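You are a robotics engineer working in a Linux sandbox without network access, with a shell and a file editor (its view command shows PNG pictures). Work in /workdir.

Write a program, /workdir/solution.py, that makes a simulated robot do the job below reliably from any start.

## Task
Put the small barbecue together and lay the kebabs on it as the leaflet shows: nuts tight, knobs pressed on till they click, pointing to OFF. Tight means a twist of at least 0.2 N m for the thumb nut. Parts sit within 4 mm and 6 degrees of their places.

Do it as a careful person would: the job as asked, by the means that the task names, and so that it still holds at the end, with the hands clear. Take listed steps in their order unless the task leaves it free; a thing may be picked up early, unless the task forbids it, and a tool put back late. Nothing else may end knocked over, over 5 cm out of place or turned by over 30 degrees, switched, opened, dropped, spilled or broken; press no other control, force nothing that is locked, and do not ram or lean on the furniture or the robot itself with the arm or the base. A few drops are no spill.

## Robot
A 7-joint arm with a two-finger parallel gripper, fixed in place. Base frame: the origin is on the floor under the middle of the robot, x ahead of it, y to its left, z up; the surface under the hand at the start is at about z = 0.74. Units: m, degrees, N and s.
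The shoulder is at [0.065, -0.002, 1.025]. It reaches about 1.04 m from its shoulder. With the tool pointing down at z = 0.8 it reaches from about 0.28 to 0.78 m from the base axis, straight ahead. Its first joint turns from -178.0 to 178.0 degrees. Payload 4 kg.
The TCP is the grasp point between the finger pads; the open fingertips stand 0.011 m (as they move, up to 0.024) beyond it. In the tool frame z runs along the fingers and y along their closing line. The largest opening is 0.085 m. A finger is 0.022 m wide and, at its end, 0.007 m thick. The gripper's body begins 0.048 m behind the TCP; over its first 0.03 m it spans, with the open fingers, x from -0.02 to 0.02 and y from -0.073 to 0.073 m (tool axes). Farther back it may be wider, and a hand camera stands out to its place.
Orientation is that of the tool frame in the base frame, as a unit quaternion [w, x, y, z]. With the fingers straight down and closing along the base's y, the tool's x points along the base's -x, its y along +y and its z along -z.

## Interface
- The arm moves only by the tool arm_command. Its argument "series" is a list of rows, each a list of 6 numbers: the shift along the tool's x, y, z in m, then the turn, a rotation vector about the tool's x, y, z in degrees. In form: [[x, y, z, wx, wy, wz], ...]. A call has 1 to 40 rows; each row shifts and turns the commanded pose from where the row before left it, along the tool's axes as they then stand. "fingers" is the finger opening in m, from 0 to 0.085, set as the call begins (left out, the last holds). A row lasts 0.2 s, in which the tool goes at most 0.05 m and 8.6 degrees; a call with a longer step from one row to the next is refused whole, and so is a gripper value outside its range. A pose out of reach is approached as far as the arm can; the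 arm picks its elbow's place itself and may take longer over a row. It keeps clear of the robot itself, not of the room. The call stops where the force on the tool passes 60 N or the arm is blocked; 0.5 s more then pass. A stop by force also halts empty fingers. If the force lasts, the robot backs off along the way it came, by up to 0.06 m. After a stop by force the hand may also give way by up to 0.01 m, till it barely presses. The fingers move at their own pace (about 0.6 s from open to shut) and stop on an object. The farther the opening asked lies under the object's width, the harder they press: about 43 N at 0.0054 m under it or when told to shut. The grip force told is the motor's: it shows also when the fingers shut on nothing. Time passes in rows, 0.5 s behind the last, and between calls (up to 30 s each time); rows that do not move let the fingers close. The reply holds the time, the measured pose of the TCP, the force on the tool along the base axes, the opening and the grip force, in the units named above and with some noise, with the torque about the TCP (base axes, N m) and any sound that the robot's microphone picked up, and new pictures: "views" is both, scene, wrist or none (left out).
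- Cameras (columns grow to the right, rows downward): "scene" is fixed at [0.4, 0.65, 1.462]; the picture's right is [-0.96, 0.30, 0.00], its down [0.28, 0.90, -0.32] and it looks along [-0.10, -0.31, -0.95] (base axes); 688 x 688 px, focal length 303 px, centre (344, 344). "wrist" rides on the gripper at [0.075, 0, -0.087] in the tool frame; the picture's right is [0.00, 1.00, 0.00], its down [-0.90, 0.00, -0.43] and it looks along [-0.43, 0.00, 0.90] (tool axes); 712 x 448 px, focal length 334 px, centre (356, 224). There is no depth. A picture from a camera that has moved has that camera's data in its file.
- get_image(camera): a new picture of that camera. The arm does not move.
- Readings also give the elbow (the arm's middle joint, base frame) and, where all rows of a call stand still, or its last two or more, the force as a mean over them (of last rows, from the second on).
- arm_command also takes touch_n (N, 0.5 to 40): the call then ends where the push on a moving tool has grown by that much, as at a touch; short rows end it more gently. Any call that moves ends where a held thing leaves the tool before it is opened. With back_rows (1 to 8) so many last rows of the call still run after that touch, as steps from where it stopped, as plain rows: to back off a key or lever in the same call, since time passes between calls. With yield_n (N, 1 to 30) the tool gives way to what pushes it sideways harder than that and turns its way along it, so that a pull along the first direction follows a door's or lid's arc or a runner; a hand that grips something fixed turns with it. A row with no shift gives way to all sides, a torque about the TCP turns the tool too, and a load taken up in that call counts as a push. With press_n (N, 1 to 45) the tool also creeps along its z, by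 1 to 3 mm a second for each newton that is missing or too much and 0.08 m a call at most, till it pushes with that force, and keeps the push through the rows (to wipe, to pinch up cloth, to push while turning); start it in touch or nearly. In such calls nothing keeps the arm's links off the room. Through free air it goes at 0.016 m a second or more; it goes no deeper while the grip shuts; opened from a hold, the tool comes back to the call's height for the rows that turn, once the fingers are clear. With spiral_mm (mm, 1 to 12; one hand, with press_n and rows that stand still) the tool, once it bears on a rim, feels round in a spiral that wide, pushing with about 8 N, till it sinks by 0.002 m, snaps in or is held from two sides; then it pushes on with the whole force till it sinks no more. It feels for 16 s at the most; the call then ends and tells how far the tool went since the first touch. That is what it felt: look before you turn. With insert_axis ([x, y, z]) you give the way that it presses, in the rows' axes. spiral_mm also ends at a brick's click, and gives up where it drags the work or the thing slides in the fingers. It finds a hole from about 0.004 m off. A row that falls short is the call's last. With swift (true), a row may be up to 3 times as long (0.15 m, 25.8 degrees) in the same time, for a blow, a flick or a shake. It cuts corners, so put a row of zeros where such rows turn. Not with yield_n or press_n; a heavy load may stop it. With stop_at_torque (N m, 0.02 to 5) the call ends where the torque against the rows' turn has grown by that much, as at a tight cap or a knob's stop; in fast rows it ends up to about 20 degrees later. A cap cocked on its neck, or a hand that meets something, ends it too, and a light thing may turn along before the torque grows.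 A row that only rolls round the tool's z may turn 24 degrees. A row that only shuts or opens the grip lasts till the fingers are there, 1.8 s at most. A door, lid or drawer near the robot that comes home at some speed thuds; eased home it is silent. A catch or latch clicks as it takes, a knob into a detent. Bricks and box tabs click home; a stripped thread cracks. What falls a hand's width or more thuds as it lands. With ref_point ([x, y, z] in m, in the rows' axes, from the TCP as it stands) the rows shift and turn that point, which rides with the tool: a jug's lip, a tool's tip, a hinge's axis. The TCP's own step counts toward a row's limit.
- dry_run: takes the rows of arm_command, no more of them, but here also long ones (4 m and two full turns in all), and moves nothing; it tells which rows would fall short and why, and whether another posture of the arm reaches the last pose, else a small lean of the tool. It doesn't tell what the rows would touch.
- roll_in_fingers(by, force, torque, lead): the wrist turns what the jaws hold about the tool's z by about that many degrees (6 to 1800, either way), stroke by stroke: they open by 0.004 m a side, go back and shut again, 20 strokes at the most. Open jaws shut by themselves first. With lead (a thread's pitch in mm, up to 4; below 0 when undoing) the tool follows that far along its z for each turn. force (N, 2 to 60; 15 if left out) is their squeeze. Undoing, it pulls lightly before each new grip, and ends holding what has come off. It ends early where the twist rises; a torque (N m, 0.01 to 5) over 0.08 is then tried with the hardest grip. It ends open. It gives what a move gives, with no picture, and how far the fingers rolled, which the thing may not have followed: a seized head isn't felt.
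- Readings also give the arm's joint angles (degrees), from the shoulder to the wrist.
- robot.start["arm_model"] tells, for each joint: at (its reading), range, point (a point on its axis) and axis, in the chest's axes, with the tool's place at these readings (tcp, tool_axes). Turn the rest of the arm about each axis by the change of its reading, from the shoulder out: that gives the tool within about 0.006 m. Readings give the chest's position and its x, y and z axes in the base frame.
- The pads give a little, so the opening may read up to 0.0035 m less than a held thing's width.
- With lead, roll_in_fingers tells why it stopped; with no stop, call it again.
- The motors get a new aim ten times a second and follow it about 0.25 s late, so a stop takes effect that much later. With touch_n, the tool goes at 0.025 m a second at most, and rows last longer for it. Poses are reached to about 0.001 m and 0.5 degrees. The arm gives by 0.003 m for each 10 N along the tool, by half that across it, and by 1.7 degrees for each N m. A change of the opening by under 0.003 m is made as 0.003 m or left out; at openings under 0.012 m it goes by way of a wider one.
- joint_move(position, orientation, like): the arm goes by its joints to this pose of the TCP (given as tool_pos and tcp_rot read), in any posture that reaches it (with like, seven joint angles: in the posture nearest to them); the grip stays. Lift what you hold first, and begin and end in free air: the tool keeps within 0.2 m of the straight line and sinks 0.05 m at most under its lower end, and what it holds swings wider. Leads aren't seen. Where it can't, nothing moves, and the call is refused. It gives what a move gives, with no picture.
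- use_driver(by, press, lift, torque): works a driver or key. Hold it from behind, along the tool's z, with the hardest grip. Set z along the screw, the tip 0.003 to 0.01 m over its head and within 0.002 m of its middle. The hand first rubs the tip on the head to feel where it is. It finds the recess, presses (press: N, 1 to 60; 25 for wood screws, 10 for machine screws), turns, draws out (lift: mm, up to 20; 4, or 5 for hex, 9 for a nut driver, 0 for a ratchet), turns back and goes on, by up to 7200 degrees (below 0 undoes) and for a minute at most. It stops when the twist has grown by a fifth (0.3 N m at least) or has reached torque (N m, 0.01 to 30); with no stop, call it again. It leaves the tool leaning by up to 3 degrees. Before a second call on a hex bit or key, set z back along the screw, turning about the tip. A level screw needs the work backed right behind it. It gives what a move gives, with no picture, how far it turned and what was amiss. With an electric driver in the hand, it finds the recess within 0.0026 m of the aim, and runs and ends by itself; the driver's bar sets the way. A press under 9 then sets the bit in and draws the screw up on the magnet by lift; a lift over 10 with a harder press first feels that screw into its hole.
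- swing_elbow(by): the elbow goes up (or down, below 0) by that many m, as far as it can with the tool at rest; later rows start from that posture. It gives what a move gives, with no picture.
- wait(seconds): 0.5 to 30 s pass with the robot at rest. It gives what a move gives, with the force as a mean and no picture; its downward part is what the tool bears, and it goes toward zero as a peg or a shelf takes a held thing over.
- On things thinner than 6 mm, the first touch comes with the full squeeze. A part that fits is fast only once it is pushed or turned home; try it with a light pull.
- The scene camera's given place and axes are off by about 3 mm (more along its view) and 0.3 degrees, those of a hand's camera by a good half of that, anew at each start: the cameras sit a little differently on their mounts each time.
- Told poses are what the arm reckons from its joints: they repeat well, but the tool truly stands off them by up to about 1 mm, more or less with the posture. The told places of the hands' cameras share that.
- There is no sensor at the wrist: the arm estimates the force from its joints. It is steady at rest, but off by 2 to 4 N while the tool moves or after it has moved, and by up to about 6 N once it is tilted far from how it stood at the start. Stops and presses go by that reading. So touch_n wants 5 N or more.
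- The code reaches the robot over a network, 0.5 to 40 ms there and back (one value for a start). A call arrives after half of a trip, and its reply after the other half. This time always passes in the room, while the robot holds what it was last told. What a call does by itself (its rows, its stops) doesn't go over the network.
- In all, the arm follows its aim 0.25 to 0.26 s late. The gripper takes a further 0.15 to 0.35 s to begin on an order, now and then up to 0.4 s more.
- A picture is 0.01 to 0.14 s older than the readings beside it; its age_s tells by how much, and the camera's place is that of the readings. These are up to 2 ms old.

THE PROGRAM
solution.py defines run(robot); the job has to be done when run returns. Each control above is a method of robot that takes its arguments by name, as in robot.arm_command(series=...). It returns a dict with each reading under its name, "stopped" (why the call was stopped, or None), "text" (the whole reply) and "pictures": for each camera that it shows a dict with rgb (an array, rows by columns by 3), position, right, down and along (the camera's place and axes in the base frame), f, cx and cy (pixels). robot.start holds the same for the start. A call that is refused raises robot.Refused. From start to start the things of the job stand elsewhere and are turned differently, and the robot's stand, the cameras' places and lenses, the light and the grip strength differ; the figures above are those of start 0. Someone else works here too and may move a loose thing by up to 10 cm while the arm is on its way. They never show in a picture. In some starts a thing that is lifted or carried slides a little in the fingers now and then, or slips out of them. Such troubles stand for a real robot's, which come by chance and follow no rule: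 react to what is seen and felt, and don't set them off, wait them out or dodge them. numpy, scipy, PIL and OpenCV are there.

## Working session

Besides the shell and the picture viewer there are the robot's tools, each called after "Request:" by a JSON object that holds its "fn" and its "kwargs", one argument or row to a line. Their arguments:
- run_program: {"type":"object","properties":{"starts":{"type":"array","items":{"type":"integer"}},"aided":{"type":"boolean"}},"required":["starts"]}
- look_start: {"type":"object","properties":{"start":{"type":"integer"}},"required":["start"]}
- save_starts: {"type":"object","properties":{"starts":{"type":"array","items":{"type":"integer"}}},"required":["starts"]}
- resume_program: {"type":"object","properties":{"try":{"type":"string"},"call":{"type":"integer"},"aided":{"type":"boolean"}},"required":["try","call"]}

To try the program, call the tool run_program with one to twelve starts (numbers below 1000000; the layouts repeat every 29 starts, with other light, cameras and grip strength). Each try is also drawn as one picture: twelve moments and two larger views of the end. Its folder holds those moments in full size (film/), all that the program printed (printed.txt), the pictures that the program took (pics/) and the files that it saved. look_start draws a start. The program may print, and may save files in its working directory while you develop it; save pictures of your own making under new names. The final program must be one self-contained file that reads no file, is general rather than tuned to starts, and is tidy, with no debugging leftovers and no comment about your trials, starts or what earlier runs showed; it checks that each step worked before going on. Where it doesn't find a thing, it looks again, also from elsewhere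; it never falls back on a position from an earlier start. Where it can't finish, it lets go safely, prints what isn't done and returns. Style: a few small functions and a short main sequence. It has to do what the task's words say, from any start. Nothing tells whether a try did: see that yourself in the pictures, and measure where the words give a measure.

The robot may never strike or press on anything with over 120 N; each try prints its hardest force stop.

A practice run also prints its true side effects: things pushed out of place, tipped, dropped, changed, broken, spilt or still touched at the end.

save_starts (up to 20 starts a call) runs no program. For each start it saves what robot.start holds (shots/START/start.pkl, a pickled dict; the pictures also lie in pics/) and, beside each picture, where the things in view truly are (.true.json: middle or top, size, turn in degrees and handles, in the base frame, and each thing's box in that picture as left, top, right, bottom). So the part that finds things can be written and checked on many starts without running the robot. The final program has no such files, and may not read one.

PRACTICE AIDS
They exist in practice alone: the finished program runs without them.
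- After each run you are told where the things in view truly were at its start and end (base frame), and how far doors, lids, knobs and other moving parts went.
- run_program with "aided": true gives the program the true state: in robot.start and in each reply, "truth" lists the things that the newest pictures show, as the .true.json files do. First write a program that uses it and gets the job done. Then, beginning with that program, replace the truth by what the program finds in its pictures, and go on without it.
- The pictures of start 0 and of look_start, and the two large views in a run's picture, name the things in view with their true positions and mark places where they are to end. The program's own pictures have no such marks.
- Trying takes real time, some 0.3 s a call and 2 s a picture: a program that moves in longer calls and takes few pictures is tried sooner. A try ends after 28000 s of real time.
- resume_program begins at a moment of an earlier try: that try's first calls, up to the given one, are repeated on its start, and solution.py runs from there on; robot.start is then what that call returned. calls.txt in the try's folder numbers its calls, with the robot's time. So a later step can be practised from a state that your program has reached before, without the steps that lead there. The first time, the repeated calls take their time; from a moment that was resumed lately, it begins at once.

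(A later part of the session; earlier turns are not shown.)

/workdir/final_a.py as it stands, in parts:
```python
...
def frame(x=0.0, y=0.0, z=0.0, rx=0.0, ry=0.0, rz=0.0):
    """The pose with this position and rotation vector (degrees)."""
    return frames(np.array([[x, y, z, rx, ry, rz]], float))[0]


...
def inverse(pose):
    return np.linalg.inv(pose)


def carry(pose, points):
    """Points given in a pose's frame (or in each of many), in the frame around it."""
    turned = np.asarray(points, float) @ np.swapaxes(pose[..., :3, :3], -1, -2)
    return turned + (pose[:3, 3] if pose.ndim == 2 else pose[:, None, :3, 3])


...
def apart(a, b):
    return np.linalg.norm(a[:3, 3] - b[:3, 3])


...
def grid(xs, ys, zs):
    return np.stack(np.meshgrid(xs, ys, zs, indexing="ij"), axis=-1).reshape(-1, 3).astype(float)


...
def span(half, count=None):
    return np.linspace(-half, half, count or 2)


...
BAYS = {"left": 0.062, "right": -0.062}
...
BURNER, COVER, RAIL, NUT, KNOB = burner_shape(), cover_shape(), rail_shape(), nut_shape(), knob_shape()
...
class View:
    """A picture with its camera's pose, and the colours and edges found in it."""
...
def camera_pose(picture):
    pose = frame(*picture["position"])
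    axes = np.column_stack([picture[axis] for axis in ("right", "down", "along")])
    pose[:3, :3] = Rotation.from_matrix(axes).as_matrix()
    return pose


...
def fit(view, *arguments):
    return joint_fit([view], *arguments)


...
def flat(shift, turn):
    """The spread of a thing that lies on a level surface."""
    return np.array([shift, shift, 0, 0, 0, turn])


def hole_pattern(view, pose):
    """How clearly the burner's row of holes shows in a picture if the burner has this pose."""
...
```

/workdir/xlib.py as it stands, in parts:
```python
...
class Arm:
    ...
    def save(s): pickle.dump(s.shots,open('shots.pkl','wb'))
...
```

Request:
{"fn": "run_program", "kwargs": {
  "starts": [218,219,220,221,222,223,224,225,226,227,228,229],
  "aided": false
}}

```text
start 218: the program ran to its end; ended at 1581 s after 528 calls; force stops 0; side effects: none; picture: runs/029_start218/film.png
truly, at the start (base frame, m): burner tube middle [0.046, 0.493, 0.75], turned -44.0 degrees; flame cover middle [0.231, 0.634, 0.754], turned -50.0 degrees; burner tube middle [0.114, 0.446, 0.75], turned -70.0 degrees; flame cover middle [0.277, 0.548, 0.754], turned 134.0 degrees; skewer rail middle [-0.014, 0.742, 0.755], turned 86.0 degrees; skewer rail middle [0.13, 0.652, 0.755], turned 38.0 degrees; lamb kebab middle [0.703, 0.098, 0.756], turned -43.0 degrees; lamb kebab middle [0.627, 0.169, 0.756], turned -43.0 degrees; chicken kebab middle [0.741, 0.063, 0.756], turned -43.0 degrees; chicken kebab middle [0.665, 0.134, 0.756], turned -43.0 degrees; gas knob middle [0.376, 0.091, 0.75], turned 127.0 degrees; gas knob middle [0.45, 0.123, 0.75], turned -130.0 degrees; thumb nut middle [0.12, 0.343, 0.748], turned 101.0 degrees; thumb nut middle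 [0.18, 0.262, 0.748], turned -85.0 degrees; thumb nut middle [0.438, 0.04, 0.748], turned 33.0 degrees; thumb nut middle [0.873, 0.049, 0.748], turned 117.0 degrees
truly, at the end (base frame, m): flame cover middle [0.348, 0.402, 0.804], turned -47.0 degrees; flame cover middle [0.431, 0.31, 0.804], turned 133.0 degrees; skewer rail middle [0.322, 0.293, 0.84], turned 133.0 degrees; skewer rail middle [0.457, 0.419, 0.84], turned 133.0 degrees; lamb kebab middle [0.314, 0.388, 0.844], turned -47.0 degrees; lamb kebab middle [0.347, 0.351, 0.844], turned -47.0 degrees; chicken kebab middle [0.416, 0.278, 0.844], turned -47.0 degrees; chicken kebab middle [0.382, 0.315, 0.844], turned -47.0 degrees; gas knob middle [0.331, 0.216, 0.793], turned -48.0 degrees; gas knob middle [0.247, 0.307, 0.793], turned -46.0 degrees; thumb nut middle [0.552, 0.319, 0.837], turned 9.0 degrees; thumb nut middle [0.227, 0.393, 0.837], turned -72.0 degrees; thumb nut middle [0.363, 0.52, 0.837], turned 104.0 degrees; thumb nut middle [0.416, 0.192, 0.837], turned 177.0 degrees

start 219: the program ran to its end; ended at 1475 s after 504 calls; force stops 0; side effects: none; picture: runs/029_start219/film.png
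truly, at the start (base frame, m): burner tube middle [0.537, 0.291, 0.75], turned -110.0 degrees; flame cover middle [0.611, 0.201, 0.754], turned -105.0 degrees; burner tube middle [0.406, 0.228, 0.75], turned -85.0 degrees; flame cover middle [0.59, 0.116, 0.754], turned -94.0 degrees; skewer rail middle [0.527, 0.364, 0.755], turned -12.0 degrees; skewer rail middle [0.523, 0.483, 0.755], turned -40.0 degrees; lamb kebab middle [0.386, -0.45, 0.756], turned -99.0 degrees; lamb kebab middle [0.404, -0.348, 0.756], turned -99.0 degrees; chicken kebab middle [0.378, -0.501, 0.756], turned -99.0 degrees; chicken kebab middle [0.395, -0.399, 0.756], turned -99.0 degrees; gas knob middle [0.255, -0.153, 0.75], turned -16.0 degrees; gas knob middle [0.276, -0.047, 0.75], turned 24.0 degrees; thumb nut middle [0.367, 0.146, 0.748], turned -72.0 degrees; thumb nut middle [0.319, 0.065, 0.748], turned 134.0 degrees; thumb nut middle [0.293, 0.016, 0.748], turned -118.0 degrees; thumb nut middle [0.661, -0.139, 0.748], turned -80.0 degrees
truly, at the end (base frame, m): flame cover middle [0.496, -0.037, 0.804], turned -103.0 degrees; flame cover middle [0.466, -0.157, 0.804], turned -103.0 degrees; skewer rail middle [0.571, -0.119, 0.84], turned 77.0 degrees; skewer rail middle [0.39, -0.075, 0.84], turned 76.0 degrees; lamb kebab middle [0.465, -0.017, 0.844], turned -104.0 degrees; lamb kebab middle [0.455, -0.065, 0.844], turned -104.0 degrees; chicken kebab middle [0.431, -0.162, 0.844], turned -103.0 degrees; chicken kebab middle [0.442, -0.113, 0.844], turned -104.0 degrees; gas knob middle [0.332, -0.125, 0.793], turned -102.0 degrees; gas knob middle [0.361, -0.004, 0.793], turned -104.0 degrees; thumb nut middle [0.539, -0.253, 0.837], turned -160.0 degrees; thumb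 nut middle [0.358, -0.209, 0.837], turned 109.0 degrees; thumb nut middle [0.422, 0.059, 0.837], turned -104.0 degrees; thumb nut middle [0.603, 0.016, 0.837], turned 22.0 degrees; kebab tray middle [0.391, -0.425, 0.746], turned -99.0 degrees

start 220: the program ran to its end; ended at 1504 s after 505 calls; force stops 0; side effects: none; picture: runs/029_start220/film.png
truly, at the start (base frame, m): burner tube middle [0.122, 0.464, 0.75], turned -39.0 degrees; flame cover middle [0.278, 0.564, 0.754], turned -42.0 degrees; burner tube middle [0.192, 0.341, 0.75], turned 40.0 degrees; flame cover middle [0.356, 0.509, 0.754], turned -46.0 degrees; skewer rail middle [0.112, 0.666, 0.755], turned 51.0 degrees; skewer rail middle [0.148, 0.567, 0.755], turned 46.0 degrees; lamb kebab middle [0.751, -0.031, 0.756], turned -45.0 degrees; lamb kebab middle [0.677, 0.042, 0.756], turned -45.0 degrees; chicken kebab middle [0.788, -0.067, 0.756], turned -45.0 degrees; chicken kebab middle [0.714, 0.005, 0.756], turned -45.0 degrees; gas knob middle [0.448, 0.069, 0.75], turned 71.0 degrees; gas knob middle [0.506, 0.008, 0.75], turned 141.0 degrees; thumb nut middle [0.229, 0.375, 0.748], turned -177.0 degrees; thumb nut middle [0.184, 0.259, 0.748], turned 5.0 degrees; thumb nut middle [0.706, 0.271, 0.748], turned 39.0 degrees; thumb nut middle [0.575, 0.418, 0.748], turned 72.0 degrees
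truly, at the end (base frame, m): flame cover middle [0.418, 0.346, 0.804], turned -47.0 degrees; flame cover middle [0.503, 0.257, 0.804], turned -47.0 degrees; skewer rail middle [0.528, 0.365, 0.84], turned -47.0 degrees; skewer rail middle [0.393, 0.237, 0.84], turned -47.0 degrees; lamb kebab middle [0.383, 0.331, 0.844], turned -47.0 degrees; lamb kebab middle [0.417, 0.295, 0.844], turned -46.0 degrees; chicken kebab middle [0.487, 0.223, 0.844], turned -47.0 degrees; chicken kebab middle [0.452, 0.259, 0.844], turned -46.0 degrees; gas knob middle [0.402, 0.161, 0.793], turned -46.0 degrees; gas knob middle [0.317, 0.252, 0.793], turned -48.0 degrees; thumb nut middle [0.622, 0.264, 0.837], turned 119.0 degrees; thumb nut middle [0.298, 0.338, 0.837], turned 26.0 degrees; thumb nut middle [0.433, 0.465, 0.837], turned 83.0 degrees; thumb nut middle [0.487, 0.137, 0.837], turned 162.0 degrees
thumb nut, back right: it is no longer where it was

start 221: the program ran to its end; ended at 1754 s after 665 calls; force stops 0; side effects: none; picture: runs/029_start221/film.png
truly, at the start (base frame, m): burner tube middle [0.037, 0.598, 0.75], turned -42.0 degrees; flame cover middle [0.299, 0.658, 0.754], turned -25.0 degrees; burner tube middle [0.189, 0.49, 0.75], turned -42.0 degrees; flame cover middle [0.475, 0.585, 0.754], turned -136.0 degrees; skewer rail middle [0.018, 0.699, 0.755], turned 59.0 degrees; skewer rail middle [0.122, 0.596, 0.755], turned 48.0 degrees; lamb kebab middle [0.754, 0.051, 0.756], turned -62.0 degrees; lamb kebab middle [0.706, 0.143, 0.756], turned -62.0 degrees; chicken kebab middle [0.778, 0.005, 0.756], turned -62.0 degrees; chicken kebab middle [0.73, 0.097, 0.756], turned -62.0 degrees; gas knob middle [0.658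, 0.275, 0.75], turned 52.0 degrees; gas knob middle [0.344, 0.203, 0.75], turned 106.0 degrees; thumb nut middle [0.162, 0.37, 0.748], turned -176.0 degrees; thumb nut middle [0.251, 0.296, 0.748], turned -56.0 degrees; thumb nut middle [0.686, 0.396, 0.748], turned 152.0 degrees; thumb nut middle [0.475, 0.14, 0.748], turned -124.0 degrees
truly, at the end (base frame, m): flame cover middle [0.406, 0.416, 0.804], turned -45.0 degrees; flame cover middle [0.494, 0.329, 0.804], turned -44.0 degrees; skewer rail middle [0.515, 0.439, 0.84], turned -45.0 degrees; skewer rail middle [0.386, 0.307, 0.84], turned -44.0 degrees; lamb kebab middle [0.372, 0.4, 0.844], turned -44.0 degrees; lamb kebab middle [0.409, 0.366, 0.844], turned -45.0 degrees; chicken kebab middle [0.479, 0.295, 0.844], turned -45.0 degrees; chicken kebab middle [0.444, 0.33, 0.844], turned -44.0 degrees; gas knob middle [0.309, 0.317, 0.793], turned -46.0 degrees; gas knob middle [0.398, 0.23, 0.793], turned -44.0 degrees; thumb nut middle [0.417, 0.535, 0.837], turned -167.0 degrees; thumb nut middle [0.287, 0.402, 0.837], turned -12.0 degrees; thumb nut middle [0.614, 0.342, 0.837], turned 125.0 degrees; thumb nut middle [0.484, 0.209, 0.837], turned 170.0 degrees
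burner tube, left: stopped in row 4: the held thing left the tool; the commanded pose is now the measured one
flame cover, right: it has slid too far in the jaws
thumb nut, back left: stopped in row 5: the held thing left the tool; the commanded pose is now the measured one
thumb nut, front left: the jaws did not get it
lamb kebab, inner left: stopped in row 4: the held thing left the tool; the commanded pose is now the measured one

start 222: the program ran to its end; ended at 1586 s after 568 calls; force stops 0; side effects: none; picture: runs/029_start222/film.png
truly, at the start (base frame, m): burner tube middle [0.61, 0.4, 0.75], turned 83.0 degrees; flame cover middle [0.568, 0.496, 0.754], turned -76.0 degrees; burner tube middle [0.372, 0.408, 0.75], turned -82.0 degrees; flame cover middle [0.398, 0.659, 0.754], turned 109.0 degrees; skewer rail middle [0.438, 0.588, 0.755], turned 14.0 degrees; skewer rail middle [0.505, 0.538, 0.755], turned 14.0 degrees; lamb kebab middle [0.663, -0.286, 0.756], turned -73.0 degrees; lamb kebab middle [0.632, -0.187, 0.756], turned -73.0 degrees; chicken kebab middle [0.679, -0.336, 0.756], turned -73.0 degrees; chicken kebab middle [0.648, -0.236, 0.756], turned -73.0 degrees; gas knob middle [0.425, -0.034, 0.75], turned -71.0 degrees; gas knob middle [0.524, -0.054, 0.75], turned -149.0 degrees; thumb nut middle [0.489, 0.416, 0.748], turned 59.0 degrees; thumb nut middle [0.294, 0.481, 0.748], turned 87.0 degrees; thumb nut middle [0.747, 0.176, 0.748], turned -103.0 degrees; thumb nut middle [0.437, -0.084, 0.748], turned 92.0 degrees
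truly, at the end (base frame, m): flame cover middle [0.573, 0.226, 0.804], turned -76.0 degrees; flame cover middle [0.603, 0.106, 0.804], turned 104.0 degrees; skewer rail middle [0.497, 0.144, 0.84], turned 104.0 degrees; skewer rail middle [0.677, 0.188, 0.84], turned 104.0 degrees; lamb kebab middle [0.536, 0.231, 0.844], turned -76.0 degrees; lamb kebab middle [0.549, 0.183, 0.844], turned -76.0 degrees; chicken kebab middle [0.573, 0.086, 0.844], turned -76.0 degrees; chicken kebab middle [0.558, 0.134, 0.844], turned -76.0 degrees; gas knob middle [0.438, 0.194, 0.793], turned -76.0 degrees; gas knob middle [0.468, 0.073, 0.793], turned -76.0 degrees; thumb nut middle [0.711, 0.055, 0.837], turned -2.0 degrees; thumb nut middle [0.645, 0.323, 0.837], turned 66.0 degrees; thumb nut middle [0.53, 0.01, 0.837], turned -162.0 degrees; thumb nut middle [0.464, 0.278, 0.837], turned -166.0 degrees
burner tube, right: it slipped out of the jaws
flame cover, left: it is no longer where it was
skewer rail, back: stopped in row 8: the held thing left the tool; the commanded pose is now the measured one

start 223: the program ran to its end; ended at 1470 s after 509 calls; force stops 0; side effects: none; picture: runs/029_start223/film.png
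truly, at the start (base frame, m): burner tube middle [0.432, 0.207, 0.75], turned -101.0 degrees; flame cover middle [0.634, 0.174, 0.754], turned -87.0 degrees; burner tube middle [0.452, 0.146, 0.75], turned -83.0 degrees; flame cover middle [0.625, 0.057, 0.754], turned 75.0 degrees; skewer rail middle [0.456, 0.405, 0.755], turned -150.0 degrees; skewer rail middle [0.536, 0.252, 0.755], turned -3.0 degrees; lamb kebab middle [0.423, -0.599, 0.756], turned -112.0 degrees; lamb kebab middle [0.461, -0.502, 0.756], turned -112.0 degrees; chicken kebab middle [0.404, -0.647, 0.756], turned -112.0 degrees; chicken kebab middle [0.442, -0.55, 0.756], turned -112.0 degrees; gas knob middle [0.269, -0.251, 0.75], turned 74.0 degrees; gas knob middle [0.324, 0.041, 0.75], turned 162.0 degrees; thumb nut middle [0.259, -0.128, 0.748], turned 67.0 degrees; thumb nut middle [0.393, 0.053, 0.748], turned -3.0 degrees; thumb nut middle [0.36, -0.372, 0.748], turned 166.0 degrees; thumb nut middle [0.639, -0.337, 0.748], turned -166.0 degrees
truly, at the end (base frame, m): flame cover middle [0.494, -0.1, 0.804], turned -94.0 degrees; flame cover middle [0.487, -0.223, 0.804], turned 86.0 degrees; skewer rail middle [0.583, -0.168, 0.84], turned 86.0 degrees; skewer rail middle [0.397, -0.155, 0.84], turned -94.0 degrees; lamb kebab middle [0.461, -0.084, 0.844], turned -94.0 degrees; lamb kebab middle [0.458, -0.135, 0.844], turned -94.0 degrees; chicken kebab middle [0.451, -0.234, 0.844], turned -94.0 degrees; chicken kebab middle [0.454, -0.184, 0.844], turned -94.0 degrees; gas knob middle [0.357, -0.09, 0.793], turned -94.0 degrees; gas knob middle [0.348, -0.214, 0.793], turned -94.0 degrees; thumb nut middle [0.388, -0.293, 0.837], turned 50.0 degrees; thumb nut middle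 [0.407, -0.018, 0.837], turned -41.0 degrees; thumb nut middle [0.574, -0.306, 0.837], turned 175.0 degrees; thumb nut middle [0.593, -0.031, 0.837], turned -111.0 degrees
flame cover, right: it is no longer where it was

start 224: the program ran to its end; ended at 1493 s after 514 calls; force stops 0; side effects: none; picture: runs/029_start224/film.png
truly, at the start (base frame, m): burner tube middle [0.109, 0.55, 0.75], turned -37.0 degrees; flame cover middle [0.281, 0.664, 0.754], turned -56.0 degrees; burner tube middle [0.149, 0.505, 0.75], turned -50.0 degrees; skewer rail middle [0.088, 0.764, 0.755], turned -143.0 degrees; skewer rail middle [0.143, 0.704, 0.755], turned 27.0 degrees; lamb kebab middle [0.706, 0.018, 0.756], turned -57.0 degrees; lamb kebab middle [0.65, 0.106, 0.756], turned -57.0 degrees; chicken kebab middle [0.734, -0.026, 0.756], turned -57.0 degrees; chicken kebab middle [0.678, 0.062, 0.756], turned -57.0 degrees; gas knob middle [0.199, 0.361, 0.75], turned 99.0 degrees; gas knob middle [0.288, 0.234, 0.75], turned -175.0 degrees; thumb nut middle [0.46, 0.112, 0.748], turned -5.0 degrees; thumb nut middle [0.551, 0.134, 0.748], turned 159.0 degrees; thumb nut middle [0.621, 0.205, 0.748], turned 95.0 degrees; kebab tray middle [0.692, 0.04, 0.746], turned -57.0 degrees
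truly, at the end (base frame, m): flame cover middle [0.406, 0.419, 0.804], turned -52.0 degrees; flame cover middle [0.481, 0.321, 0.804], turned -52.0 degrees; skewer rail middle [0.371, 0.313, 0.84], turned -52.0 degrees; skewer rail middle [0.517, 0.428, 0.84], turned 128.0 degrees; lamb kebab middle [0.371, 0.407, 0.844], turned -52.0 degrees; lamb kebab middle [0.401, 0.368, 0.844], turned -52.0 degrees; chicken kebab middle [0.464, 0.29, 0.844], turned -52.0 degrees; chicken kebab middle [0.431, 0.33, 0.844], turned -52.0 degrees; gas knob middle [0.297, 0.334, 0.793], turned -51.0 degrees; gas knob middle [0.373, 0.236, 0.793], turned -52.0 degrees; thumb nut middle [0.286, 0.421, 0.837], turned 34.0 degrees; thumb nut middle [0.456, 0.204, 0.837], turned -28.0 degrees; thumb nut middle [0.602, 0.319, 0.837], turned 93.0 degrees

start 225: the program ran to its end; ended at 1762 s after 661 calls; force stops 0; side effects: none; picture: runs/029_start225/film.png
truly, at the start (base frame, m): burner tube middle [0.313, 0.376, 0.75], turned 95.0 degrees; flame cover middle [0.592, 0.422, 0.754], turned -80.0 degrees; burner tube middle [0.389, 0.259, 0.75], turned 170.0 degrees; flame cover middle [0.549, 0.321, 0.754], turned -74.0 degrees; skewer rail middle [0.414, 0.507, 0.755], turned 12.0 degrees; skewer rail middle [0.415, 0.457, 0.755], turned 12.0 degrees; lamb kebab middle [0.6, -0.308, 0.756], turned -83.0 degrees; lamb kebab middle [0.587, -0.205, 0.756], turned -83.0 degrees; chicken kebab middle [0.606, -0.359, 0.756], turned -83.0 degrees; chicken kebab middle [0.593, -0.256, 0.756], turned -83.0 degrees; gas knob middle [0.7, 0.085, 0.75], turned -144.0 degrees; gas knob middle [0.705, -0.092, 0.75], turned 118.0 degrees; thumb nut middle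 [0.277, 0.284, 0.748], turned -69.0 degrees; thumb nut middle [0.489, 0.607, 0.748], turned -60.0 degrees; thumb nut middle [0.386, -0.129, 0.748], turned -151.0 degrees; thumb nut middle [0.688, -0.441, 0.748], turned 165.0 degrees
truly, at the end (base frame, m): flame cover middle [0.536, 0.135, 0.804], turned -77.0 degrees; flame cover middle [0.563, 0.014, 0.804], turned -78.0 degrees; skewer rail middle [0.457, 0.054, 0.84], turned -77.0 degrees; skewer rail middle [0.638, 0.093, 0.84], turned -78.0 degrees; lamb kebab middle [0.499, 0.141, 0.844], turned -78.0 degrees; lamb kebab middle [0.51, 0.092, 0.844], turned -77.0 degrees; chicken kebab middle [0.53, -0.007, 0.844], turned -78.0 degrees; chicken kebab middle [0.519, 0.042, 0.844], turned -77.0 degrees; gas knob middle [0.427, -0.016, 0.793], turned -77.0 degrees; gas knob middle [0.4, 0.105, 0.793], turned -77.0 degrees; thumb nut middle [0.609, 0.229, 0.837], turned -86.0 degrees; thumb nut middle [0.427, 0.189, 0.837], turned -79.0 degrees; thumb nut middle [0.669, -0.041, 0.837], turned -151.0 degrees; thumb nut middle [0.487, -0.081, 0.837], turned 164.0 degrees; kebab tray middle [0.596, -0.282, 0.746], turned -83.0 degrees
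burner tube, right: stopped in row 4: the held thing left the tool; the commanded pose is now the measured one
burner tube, right: stopped in row 4: the held thing left the tool; the commanded pose is now the measured one
lamb kebab, outer left: stopped in row 6: the held thing left the tool; the commanded pose is now the measured one
chicken kebab, outer right: it slipped out of the jaws

start 226: the program ran to its end; ended at 1482 s after 510 calls; force stops 0; side effects: none; picture: runs/029_start226/film.png
truly, at the start (base frame, m): burner tube middle [0.447, 0.243, 0.75], turned -122.0 degrees; flame cover middle [0.659, 0.276, 0.754], turned -87.0 degrees; burner tube middle [0.638, 0.513, 0.75], turned 102.0 degrees; flame cover middle [0.708, 0.178, 0.754], turned -102.0 degrees; skewer rail middle [0.547, 0.404, 0.755], turned -1.0 degrees; skewer rail middle [0.685, 0.359, 0.755], turned 177.0 degrees; lamb kebab middle [0.607, -0.494, 0.756], turned -71.0 degrees; lamb kebab middle [0.574, -0.396, 0.756], turned -71.0 degrees; chicken kebab middle [0.624, -0.544, 0.756], turned -71.0 degrees; chicken kebab middle [0.59, -0.445, 0.756], turned -71.0 degrees; gas knob middle [0.407, -0.091, 0.75], turned -74.0 degrees; gas knob middle [0.474, -0.242, 0.75], turned 101.0 degrees; thumb nut middle [0.383, -0.036, 0.748], turned -50.0 degrees; thumb nut middle [0.411, 0.047, 0.748], turned -177.0 degrees; thumb nut middle [0.411, -0.188, 0.748], turned 66.0 degrees; thumb nut middle [0.618, -0.267, 0.748], turned -110.0 degrees
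truly, at the end (base frame, m): flame cover middle [0.603, 0.021, 0.804], turned -91.0 degrees; flame cover middle [0.602, -0.103, 0.804], turned -91.0 degrees; skewer rail middle [0.695, -0.042, 0.84], turned -90.0 degrees; skewer rail middle [0.51, -0.041, 0.84], turned 89.0 degrees; lamb kebab middle [0.57, 0.035, 0.844], turned -90.0 degrees; lamb kebab middle [0.569, -0.016, 0.844], turned -91.0 degrees; chicken kebab middle [0.568, -0.116, 0.844], turned -90.0 degrees; chicken kebab middle [0.568, -0.066, 0.844], turned -91.0 degrees; gas knob middle [0.464, -0.102, 0.793], turned -90.0 degrees; gas knob middle [0.465, 0.022, 0.793], turned -91.0 degrees; thumb nut middle [0.511, 0.097, 0.837], turned 16.0 degrees; thumb nut middle [0.508, -0.178, 0.837], turned 107.0 degrees; thumb nut middle [0.694, -0.181, 0.837], turned -11.0 degrees; thumb nut middle [0.697, 0.095, 0.837], turned -19.0 degrees
burner tube, right: stopped in row 4: the held thing left the tool; the commanded pose is now the measured one

start 227: the program ran to its end; ended at 1542 s after 527 calls; force stops 0; side effects: none; picture: runs/029_start227/film.png
truly, at the start (base frame, m): burner tube middle [0.297, 0.425, 0.75], turned 69.0 degrees; flame cover middle [0.394, 0.552, 0.754], turned -55.0 degrees; burner tube middle [0.279, 0.266, 0.75], turned -133.0 degrees; flame cover middle [0.5, 0.539, 0.754], turned -52.0 degrees; skewer rail middle [0.21, 0.653, 0.755], turned 16.0 degrees; skewer rail middle [0.336, 0.591, 0.755], turned 39.0 degrees; lamb kebab middle [0.814, -0.058, 0.756], turned -53.0 degrees; lamb kebab middle [0.752, 0.026, 0.756], turned -53.0 degrees; chicken kebab middle [0.845, -0.1, 0.756], turned -53.0 degrees; chicken kebab middle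 [0.783, -0.016, 0.756], turned -53.0 degrees; gas knob middle [0.368, 0.167, 0.75], turned -98.0 degrees; gas knob middle [0.564, -0.007, 0.75], turned -41.0 degrees; thumb nut middle [0.483, 0.453, 0.748], turned 78.0 degrees; thumb nut middle [0.2, 0.371, 0.748], turned 112.0 degrees; thumb nut middle [0.694, 0.102, 0.748], turned 48.0 degrees; thumb nut middle [0.475, 0.006, 0.748], turned -11.0 degrees
truly, at the end (base frame, m): flame cover middle [0.5, 0.31, 0.804], turned -53.0 degrees; flame cover middle [0.574, 0.212, 0.804], turned -53.0 degrees; skewer rail middle [0.462, 0.205, 0.84], turned -53.0 degrees; skewer rail middle [0.611, 0.315, 0.84], turned -53.0 degrees; lamb kebab middle [0.465, 0.3, 0.844], turned -53.0 degrees; lamb kebab middle [0.495, 0.26, 0.844], turned -53.0 degrees; chicken kebab middle [0.554, 0.179, 0.844], turned -53.0 degrees; chicken kebab middle [0.525, 0.22, 0.844], turned -54.0 degrees; gas knob middle [0.463, 0.128, 0.793], turned -56.0 degrees; gas knob middle [0.389, 0.228, 0.793], turned -53.0 degrees; thumb nut middle [0.544, 0.094, 0.837], turned -75.0 degrees; thumb nut middle [0.38, 0.316, 0.837], turned 114.0 degrees; thumb nut middle [0.529, 0.427, 0.837], turned 142.0 degrees; thumb nut middle [0.694, 0.205, 0.837], turned -17.0 degrees; leaflet middle [0.77, 0.37, 0.873], turned -55.0 degrees
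thumb nut, back left: it is no longer where it was
lamb kebab, inner left: stopped in row 5: the held thing left the tool; the commanded pose is now the measured one
chicken kebab, inner right: stopped in row 4: the held thing left the tool; the commanded pose is now the measured one

start 228: the program ran to its end; ended at 1563 s after 559 calls; force stops 0; side effects: none; picture: runs/029_start228/film.png
truly, at the start (base frame, m): burner tube middle [0.12, 0.533, 0.75], turned 153.0 degrees; flame cover middle [0.224, 0.697, 0.754], turned -50.0 degrees; burner tube middle [-0.013, 0.808, 0.75], turned 123.0 degrees; flame cover middle [0.309, 0.646, 0.754], turned -53.0 degrees; skewer rail middle [0.081, 0.74, 0.755], turned 38.0 degrees; skewer rail middle [0.139, 0.71, 0.755], turned 35.0 degrees; lamb kebab middle [0.703, 0.08, 0.756], turned -60.0 degrees; lamb kebab middle [0.651, 0.17, 0.756], turned -60.0 degrees; chicken kebab middle [0.729, 0.035, 0.756], turned -60.0 degrees; chicken kebab middle [0.677, 0.125, 0.756], turned -60.0 degrees; gas knob middle [0.233, 0.291, 0.75], turned -47.0 degrees; gas knob middle [0.559, 0.446, 0.75], turned 36.0 degrees; thumb nut middle [0.178, 0.358, 0.748], turned -140.0 degrees; thumb nut middle [0.128, 0.402, 0.748], turned -152.0 degrees; thumb nut middle [0.615, 0.409, 0.748], turned 115.0 degrees; thumb nut middle [0.604, 0.262, 0.748], turned 13.0 degrees
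truly, at the end (base frame, m): flame cover middle [0.358, 0.459, 0.804], turned -50.0 degrees; flame cover middle [0.437, 0.365, 0.804], turned -50.0 degrees; skewer rail middle [0.326, 0.352, 0.84], turned 130.0 degrees; skewer rail middle [0.468, 0.471, 0.84], turned 130.0 degrees; lamb kebab middle [0.323, 0.447, 0.844], turned -50.0 degrees; lamb kebab middle [0.355, 0.409, 0.844], turned -50.0 degrees; chicken kebab middle [0.419, 0.333, 0.844], turned -50.0 degrees; chicken kebab middle [0.387, 0.371, 0.844], turned -50.0 degrees; gas knob middle [0.252, 0.37, 0.793], turned -50.0 degrees; gas knob middle [0.331, 0.276, 0.793], turned -49.0 degrees; thumb nut middle [0.237, 0.458, 0.837], turned -104.0 degrees; thumb nut middle [0.557, 0.366, 0.837], turned 109.0 degrees; thumb nut middle [0.415, 0.246, 0.837], turned 81.0 degrees; thumb nut middle [0.379, 0.577, 0.837], turned 48.0 degrees
burner tube, left: it is no longer where it was

start 229: the program ran to its end; ended at 1797 s after 717 calls; force stops 0; side effects: none; picture: runs/029_start229/film.png
truly, at the start (base frame, m): burner tube middle [0.478, 0.547, 0.75], turned -83.0 degrees; flame cover middle [0.77, 0.561, 0.754], turned -97.0 degrees; burner tube middle [0.486, 0.503, 0.75], turned -83.0 degrees; flame cover middle [0.591, 0.444, 0.754], turned 107.0 degrees; skewer rail middle [0.577, 0.736, 0.755], turned 165.0 degrees; skewer rail middle [0.644, 0.625, 0.755], turned 4.0 degrees; lamb kebab middle [0.71, -0.224, 0.756], turned -81.0 degrees; lamb kebab middle [0.693, -0.122, 0.756], turned -81.0 degrees; chicken kebab middle [0.718, -0.276, 0.756], turned -81.0 degrees; chicken kebab middle [0.701, -0.173, 0.756], turned -81.0 degrees; gas knob middle [0.549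, 0.019, 0.75], turned -173.0 degrees; gas knob middle [0.721, -0.011, 0.75], turned -75.0 degrees; thumb nut middle [0.457, 0.289, 0.748], turned 41.0 degrees; thumb nut middle [0.463, 0.376, 0.748], turned 59.0 degrees; thumb nut middle [0.48, 0.084, 0.748], turned 151.0 degrees; thumb nut middle [0.477, 0.177, 0.748], turned 80.0 degrees
truly, at the end (base frame, m): flame cover middle [0.653, 0.292, 0.804], turned -83.0 degrees; flame cover middle [0.671, 0.17, 0.804], turned -82.0 degrees; skewer rail middle [0.569, 0.219, 0.84], turned -82.0 degrees; skewer rail middle [0.755, 0.243, 0.84], turned 98.0 degrees; lamb kebab middle [0.618, 0.301, 0.844], turned -82.0 degrees; lamb kebab middle [0.626, 0.252, 0.844], turned -82.0 degrees; chicken kebab middle [0.637, 0.151, 0.844], turned -83.0 degrees; chicken kebab middle [0.63, 0.202, 0.844], turned -82.0 degrees; gas knob middle [0.533, 0.151, 0.793], turned -84.0 degrees; gas knob middle [0.517, 0.274, 0.793], turned -82.0 degrees; thumb nut middle [0.552, 0.356, 0.837], turned 83.0 degrees; thumb nut middle [0.736, 0.38, 0.837], turned 124.0 degrees; thumb nut middle [0.772, 0.106, 0.837], turned 157.0 degrees; thumb nut middle [0.588, 0.082, 0.837], turned 106.0 degrees
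```

```bash
cd /workdir && ls runs/029_start224 runs/029_start224/film; ls runs/029_start224/pics | head -5; ls runs/029_start224/pics | wc -l; head -c 1500 runs/029_start224/calls.txt; echo; grep -c . runs/029_start224/calls.txt; grep roll_in runs/029_start224/calls.txt | head -12 | cut -c1-400; for s in $(seq 218 229); do echo "== $s"; cat runs/029_start$s/printed.txt | cut -c1-200; done; cat t29.py
```

```text
runs/029_start224:
calls.txt
film
film.png
pics
printed.txt
solution.py

runs/029_start224/film:
00_0s.png
01_30s.png
02_85s.png
03_112s.png
04_164s.png
05_208s.png
06_288s.png
07_415s.png
08_761s.png
09_1081s.png
10_1412s.png
11_1493s.png
000_scene.json
000_scene.png
000_wrist.json
000_wrist.png
003_scene.json
298
1 1.1 s arm_command
2 4.1 s joint_move
3 4.1 s get_image
4 13.2 s arm_command
5 15.5 s arm_command
6 16.5 s joint_move
7 18.0 s arm_command
8 18.0 s get_image
9 20.9 s arm_command
10 21.9 s joint_move
11 21.9 s get_image
12 30.4 s arm_command
13 30.4 s get_image
14 32.6 s arm_command
15 32.6 s get_image
16 36.9 s arm_command
17 36.9 s get_image
18 38.6 s arm_command
19 38.7 s get_image
20 44.0 s arm_command
21 44.0 s get_image
22 48.8 s arm_command
23 48.8 s get_image
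24 53.5 s arm_command
25 56.6 s joint_move
26 56.6 s get_image
27 72.2 s arm_command
28 74.5 s joint_move
29 76.0 s arm_command
30 76.0 s get_image
31 78.6 s arm_command
32 80.2 s arm_command
33 80.2 s get_image
34 81.5 s arm_command
35 83.4 s arm_command
36 85.4 s arm_command
37 86.9 s arm_command
38 86.9 s get_image
39 91.4 s arm_command
40 93.5 s arm_command
41 93.5 s get_image
42 94.8 s arm_command
43 94.8 s get_image
44 99.2 s arm_command
45 99.2 s get_image
46 101.6 s arm_command
47 103.6 s arm_command
48 105.9 s arm_command
49 105.9 s get_image
50 108.6 s arm_command
51 109.7 s arm_command
52 109.7 s get_image
53 112.1 s arm_command
54 113.6 s arm_command
55 113.6 s get_image
56 114.7 s arm_command
57 115.6 s arm_command
58 116.6 s arm_command
59 118.7 s arm_command
60 120.6 s arm_command
61 122.3 s arm_command
62 122.3 s get_image
63 127.3 s arm_command
64 128.2 s arm_command
65 128.2 s get_image
66 129.7 s arm_command
67 129.7 s get_image
68 130.8 s arm_command
69 130.8 s get_image
70 135.4 s arm_comman
514
220 414.9 s roll_in_fingers
221 487.1 s roll_in_fingers
222 535.9 s roll_in_fingers
251 639.3 s roll_in_fingers
252 712.5 s roll_in_fingers
253 761.4 s roll_in_fingers
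277 859.3 s roll_in_fingers
278 931.5 s roll_in_fingers
279 971.0 s roll_in_fingers
308 1080.8 s roll_in_fingers
309 1139.9 s roll_in_fingers
310 1192.2 s roll_in_fingers
== 218
== 219
== 220
thumb nut, back right: it is no longer where it was
== 221
burner tube, left: stopped in row 4: the held thing left the tool; the commanded pose is now the measured one
flame cover, right: it has slid too far in the jaws
thumb nut, back left: stopped in row 5: the held thing left the tool; the commanded pose is now the measured one
thumb nut, front left: the jaws did not get it
lamb kebab, inner left: stopped in row 4: the held thing left the tool; the commanded pose is now the measured one
== 222
burner tube, right: it slipped out of the jaws
flame cover, left: it is no longer where it was
skewer rail, back: stopped in row 8: the held thing left the tool; the commanded pose is now the measured one
== 223
flame cover, right: it is no longer where it was
== 224
== 225
burner tube, right: stopped in row 4: the held thing left the tool; the commanded pose is now the measured one
burner tube, right: stopped in row 4: the held thing left the tool; the commanded pose is now the measured one
lamb kebab, outer left: stopped in row 6: the held thing left the tool; the commanded pose is now the measured one
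chicken kebab, outer right: it slipped out of the jaws
== 226
burner tube, right: stopped in row 4: the held thing left the tool; the commanded pose is now the measured one
== 227
thumb nut, back left: it is no longer where it was
lamb kebab, inner left: stopped in row 5: the held thing left the tool; the commanded pose is now the measured one
chicken kebab, inner right: stopped in row 4: the held thing left the tool; the commanded pose is now the measured one
== 228
burner tube, left: it is no longer where it was
== 229
from dev import *
run=sys.argv[1]; S=state(run)
sheet([picture_of(run,S,int(n))['rgb'] for n in sys.argv[3:]],'a',int(sys.argv[2]),1,sys.argv[3:])
```

View /workdir/runs/029_start224/film.png

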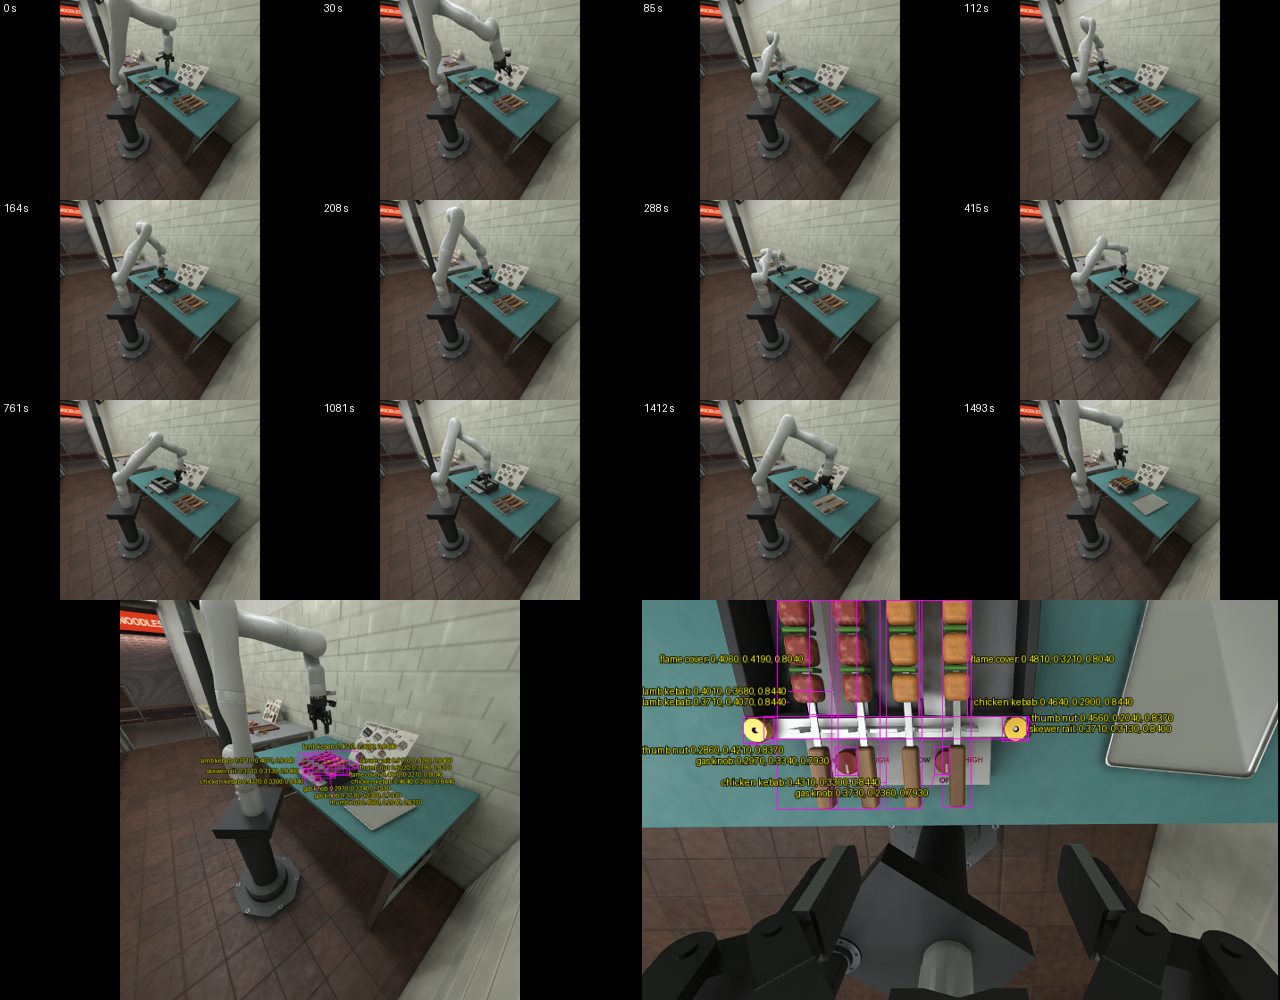

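```bash
cd /workdir && cat > chk29.py <<'E'
import sys,glob,json,os,numpy as np,cv2
from PIL import Image
import final_a as S
run=sys.argv[1]; starts=[int(a) for a in sys.argv[2:]]
def load(p):
    d=json.load(open(p[:-4]+'.json')); d['rgb']=np.array(Image.open(p).convert('RGB')); return d
print(json.load(open(glob.glob(f'runs/{run}_start{starts[0]}/pics/0[2-9]*_wrist.json')[0])))
for s in starts:
    ps=sorted(glob.glob(f'runs/{run}_start{s}/pics/*_wrist.png'))
    calls=[l.split() for l in open(f'runs/{run}_start{s}/calls.txt')]
    rolls=[int(c[0]) for c in calls if c[3]=='roll_in_fingers']
    groups=np.split(rolls,np.flatnonzero(np.diff(rolls)>12)+1)
    print(s,len(ps),[(g[0],g[-1],len(g)) for g in groups])
E
python3 chk29.py 029 $(seq 218 229); ls runs/029_start224/pics | grep wrist.png | tr '\n' ' '
```

```text
{'position': [0.4877, 0.361, 0.9595], 'right': [0.683, -0.7305, -0.0007], 'down': [-0.66, -0.6174, 0.4281], 'along': [-0.3132, -0.2918, -0.9038], 'f': 333.9, 'cx': 356.0, 'cy': 224.0, 'age_s': 0.034}
218 137 [(np.int64(240), np.int64(242), 3), (np.int64(272), np.int64(274), 3), (np.int64(301), np.int64(303), 3), (np.int64(333), np.int64(335), 3)]
219 143 [(np.int64(213), np.int64(215), 3), (np.int64(244), np.int64(246), 3), (np.int64(272), np.int64(274), 3), (np.int64(302), np.int64(304), 3)]
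220 142 [(np.int64(200), np.int64(202), 3), (np.int64(246), np.int64(248), 3), (np.int64(275), np.int64(277), 3), (np.int64(303), np.int64(305), 3)]
221 172 [(np.int64(284), np.int64(286), 3), (np.int64(317), np.int64(319), 3), (np.int64(366), np.int64(368), 3), (np.int64(443), np.int64(445), 3)]
222 157 [(np.int64(265), np.int64(267), 3), (np.int64(295), np.int64(297), 3), (np.int64(327), np.int64(329), 3), (np.int64(357), np.int64(359), 3)]
223 144 [(np.int64(200), np.int64(202), 3), (np.int64(231), np.int64(233), 3), (np.int64(262), np.int64(264), 3), (np.int64(295), np.int64(297), 3)]
224 147 [(np.int64(220), np.int64(222), 3), (np.int64(251), np.int64(253), 3), (np.int64(277), np.int64(279), 3), (np.int64(308), np.int64(310), 3)]
225 169 [(np.int64(325), np.int64(327), 3), (np.int64(355), np.int64(357), 3), (np.int64(383), np.int64(385), 3), (np.int64(410), np.int64(412), 3)]
226 142 [(np.int64(210), np.int64(212), 3), (np.int64(241), np.int64(243), 3), (np.int64(269), np.int64(271), 3), (np.int64(301), np.int64(303), 3)]
227 149 [(np.int64(211), np.int64(213), 3), (np.int64(237), np.int64(239), 3), (np.int64(265), np.int64(267), 3), (np.int64(295), np.int64(297), 3)]
228 151 [(np.int64(240), np.int64(242), 3), (np.int64(269), np.int64(271), 3), (np.int64(297), np.int64(299), 3), (np.int64(327), np.int64(329), 3)]
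229 145 [(np.int64(225), np.int64(320), 18), (np.int64(349), np.int64(446), 19), (np.int64(476), np.int64(478), 3), (np.int64(508), np.int64(510), 3)]
000_wrist.png 009_wrist.png 013_wrist.png 016_wrist.png 018_wrist.png 021_wrist.png 023_wrist.png 026_wrist.png 028_wrist.png 032_wrist.png 037_wrist.png 041_wrist.png 047_wrist.png 051_wrist.png 053_wrist.png 056_wrist.png 061_wrist.png 064_wrist.png 068_wrist.png 076_wrist.png 080_wrist.png 082_wrist.png 084_wrist.png 087_wrist.png 091_wrist.png 094_wrist.png 097_wrist.png 103_wrist.png 106_wrist.png 109_wrist.png 111_wrist.png 113_wrist.png 115_wrist.png 118_wrist.png 123_wrist.png 125_wrist.png 130_wrist.png 136_wrist.png 140_wrist.png 142_wrist.png 144_wrist.png 146_wrist.png 148_wrist.png 153_wrist.png 155_wrist.png 157_wrist.png 160_wrist.png 162_wrist.png 164_wrist.png 167_wrist.png 171_wrist.png 175_wrist.png 178_wrist.png 186_wrist.png 188_wrist.png 190_wrist.png 193_wrist.png 197_wrist.png 202_wrist.png 206_wrist.png 213_wrist.png 217_wrist.png 219_wrist.png 222_wrist.png 224_wrist.png 228_wrist.png 231_wrist.png 234_wrist.png 240_wrist.png 244_wrist.png 246_wrist.png 261_wrist.png 263_wrist.png 266_wrist.png 273_wrist.png 276_wrist.png 278_wrist.png 280_wrist.png 296_wrist.png 298_wrist.png 301_wrist.png 306_wrist.png 309_wrist.png 311_wrist.png 324_wrist.png 327_wrist.png 330_wrist.png 337_wrist.png 340_wrist.png 342_wrist.png 344_wrist.png 358_wrist.png 363_wrist.png 366_wrist.png 371_wrist.png 374_wrist.png 376_wrist.png 394_wrist.png 396_wrist.png 400_wrist.png 408_wrist.png 411_wrist.png 413_wrist.png 431_wrist.png 433_wrist.png 436_wrist.png 447_wrist.png 450_wrist.png 452_wrist.png 454_wrist.png 456_wrist.png 458_wrist.png 460_wrist.png 464_wrist.png 466_wrist.png 469_wrist.png 478_wrist.png 481_wrist.png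 483_wrist.png 485_wrist.png 487_wrist.png 489_wrist.png 492_wrist.png 496_wrist.png 499_wrist.png 502_wrist.png 512_wrist.png 514_wrist.png 516_wrist.png 518_wrist.png 520_wrist.png 522_wrist.png 524_wrist.png 528_wrist.png 530_wrist.png 533_wrist.png 543_wrist.png 545_wrist.png 547_wrist.png 549_wrist.png 551_wrist.png 553_wrist.png 558_wrist.png 559_wrist.png 560_wrist.png 561_wrist.png 562_wrist.png 
```

```bash
cd /workdir && cat > chk29.py <<'E'
import sys,glob,json,os,numpy as np,cv2
from PIL import Image
import final_a as S
# barbecue pose from the true end places of the two covers (left, right)
C={218:((0.348,0.402),(0.431,0.31)),219:((0.496,-0.037),(0.466,-0.157)),220:((0.418,0.346),(0.503,0.257)),221:((0.406,0.416),(0.494,0.329)),
222:((0.573,0.226),(0.603,0.106)),223:((0.494,-0.1),(0.487,-0.223)),224:((0.406,0.419),(0.481,0.321)),225:((0.536,0.135),(0.563,0.014)),
226:((0.603,0.021),(0.602,-0.103)),227:((0.5,0.31),(0.574,0.212)),228:((0.358,0.459),(0.437,0.365)),229:((0.653,0.292),(0.671,0.17))}
def meta(p): return json.load(open(p[:-4]+'.json'))
def pix(m,P):
    c=S.carry(S.inverse(S.camera_pose(m)),P); return c[:,:2]/c[:,2:]*m['f']+(m['cx'],m['cy']),c[:,2]
def inview(m,P,bottom=330):
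    u,z=pix(m,P); return (z>0).all() and (u>8).all() and (u[:,0]<704).all() and (u[:,1]<bottom).all()
def crop(p,P,label,size=(420,330)):
    u,_=pix(meta(p),P); c=(u.min(0)+u.max(0))/2; k=min(np.array(size)/(np.ptp(u,axis=0)+40))
    M=np.array([[k,0,size[0]/2-k*c[0]],[0,k,size[1]/2-k*c[1]]])
    im=cv2.warpAffine(np.array(Image.open(p).convert('RGB')),M,size,flags=cv2.INTER_CUBIC)
    cv2.putText(im,label,(4,18),0,0.6,(255,255,0),2); return im
def sheet(ims,name,cols):
    Image.fromarray(np.vstack([np.hstack(ims[i:i+cols]) for i in range(0,len(ims),cols)])).save(name)
ends,burn=[],[]
for s,(l,r) in C.items():
    l,r=np.array(l),np.array(r); B=S.frame(*(l+r)/2,0.74,rz=np.degrees(np.arctan2(*(l-r)[::-1]))-90)
    ps=sorted(glob.glob(f'runs/029_start{s}/pics/*_wrist.png'))
    P=S.carry(B,np.vstack([S.grid(S.span(.093),S.span(.138),.105),S.grid(-.16,S.span(.062),.06)]))
    ok=[p for p in ps if inview(meta(p),P,400)]
    ends.append(crop(ok[-1],P,f'{s} {os.path.basename(ok[-1])[:3]}/{os.path.basename(ps[-1])[:3]}'))
    for w,y in S.BAYS.items():
        seat=B@S.frame(0,y,0.026); Q=S.carry(seat,S.BURNER.corners); best=[]
        for p in ps[8:90]:
            m=meta(p)
            if inview(m,Q,440):
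                m['rgb']=np.array(Image.open(p).convert('RGB')); v=S.View(m)
                pose,q=S.fit(v,S.BURNER.alone,seat,S.flat(.0015,.5))
                if q>.7 and S.apart(pose,seat)<.006: best.append((S.hole_pattern(v,pose),q,p))
        good=[b for b in best if b[0]>.03] or [max(best)]
        h,q,p=good[-1]; print(s,w,round(h,3),round(q,2),os.path.basename(p))
        burn.append(crop(p,Q,f'{s} {w[0]} {os.path.basename(p)[:3]}',(210,300)))
sheet(ends,'v/ends29.png',4); sheet(burn,'v/burn29.png',8)
E
python3 chk29.py
```

```text
218 left 0.047 0.92 096_wrist.png
218 right 0.03 0.9 124_wrist.png
219 left 0.063 0.9 113_wrist.png
219 right 0.056 0.89 140_wrist.png
220 left 0.045 0.91 082_wrist.png
220 right 0.042 0.96 111_wrist.png
221 left 0.074 0.98 131_wrist.png
221 right 0.052 0.86 157_wrist.png
222 left 0.085 0.94 142_wrist.png
222 right 0.051 0.91 178_wrist.png
223 left 0.081 0.88 088_wrist.png
223 right 0.046 0.85 115_wrist.png
224 left 0.068 0.91 091_wrist.png
224 right 0.043 0.83 123_wrist.png
225 left 0.062 0.77 237_wrist.png
225 right 0.045 0.84 260_wrist.png
226 left 0.081 0.85 109_wrist.png
226 right 0.055 0.88 143_wrist.png
227 left 0.074 0.84 093_wrist.png
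227 right 0.067 0.99 120_wrist.png
228 left 0.046 0.92 136_wrist.png
228 right 0.03 0.86 165_wrist.png
229 left 0.05 0.87 090_wrist.png
229 right 0.031 0.81 120_wrist.png
```

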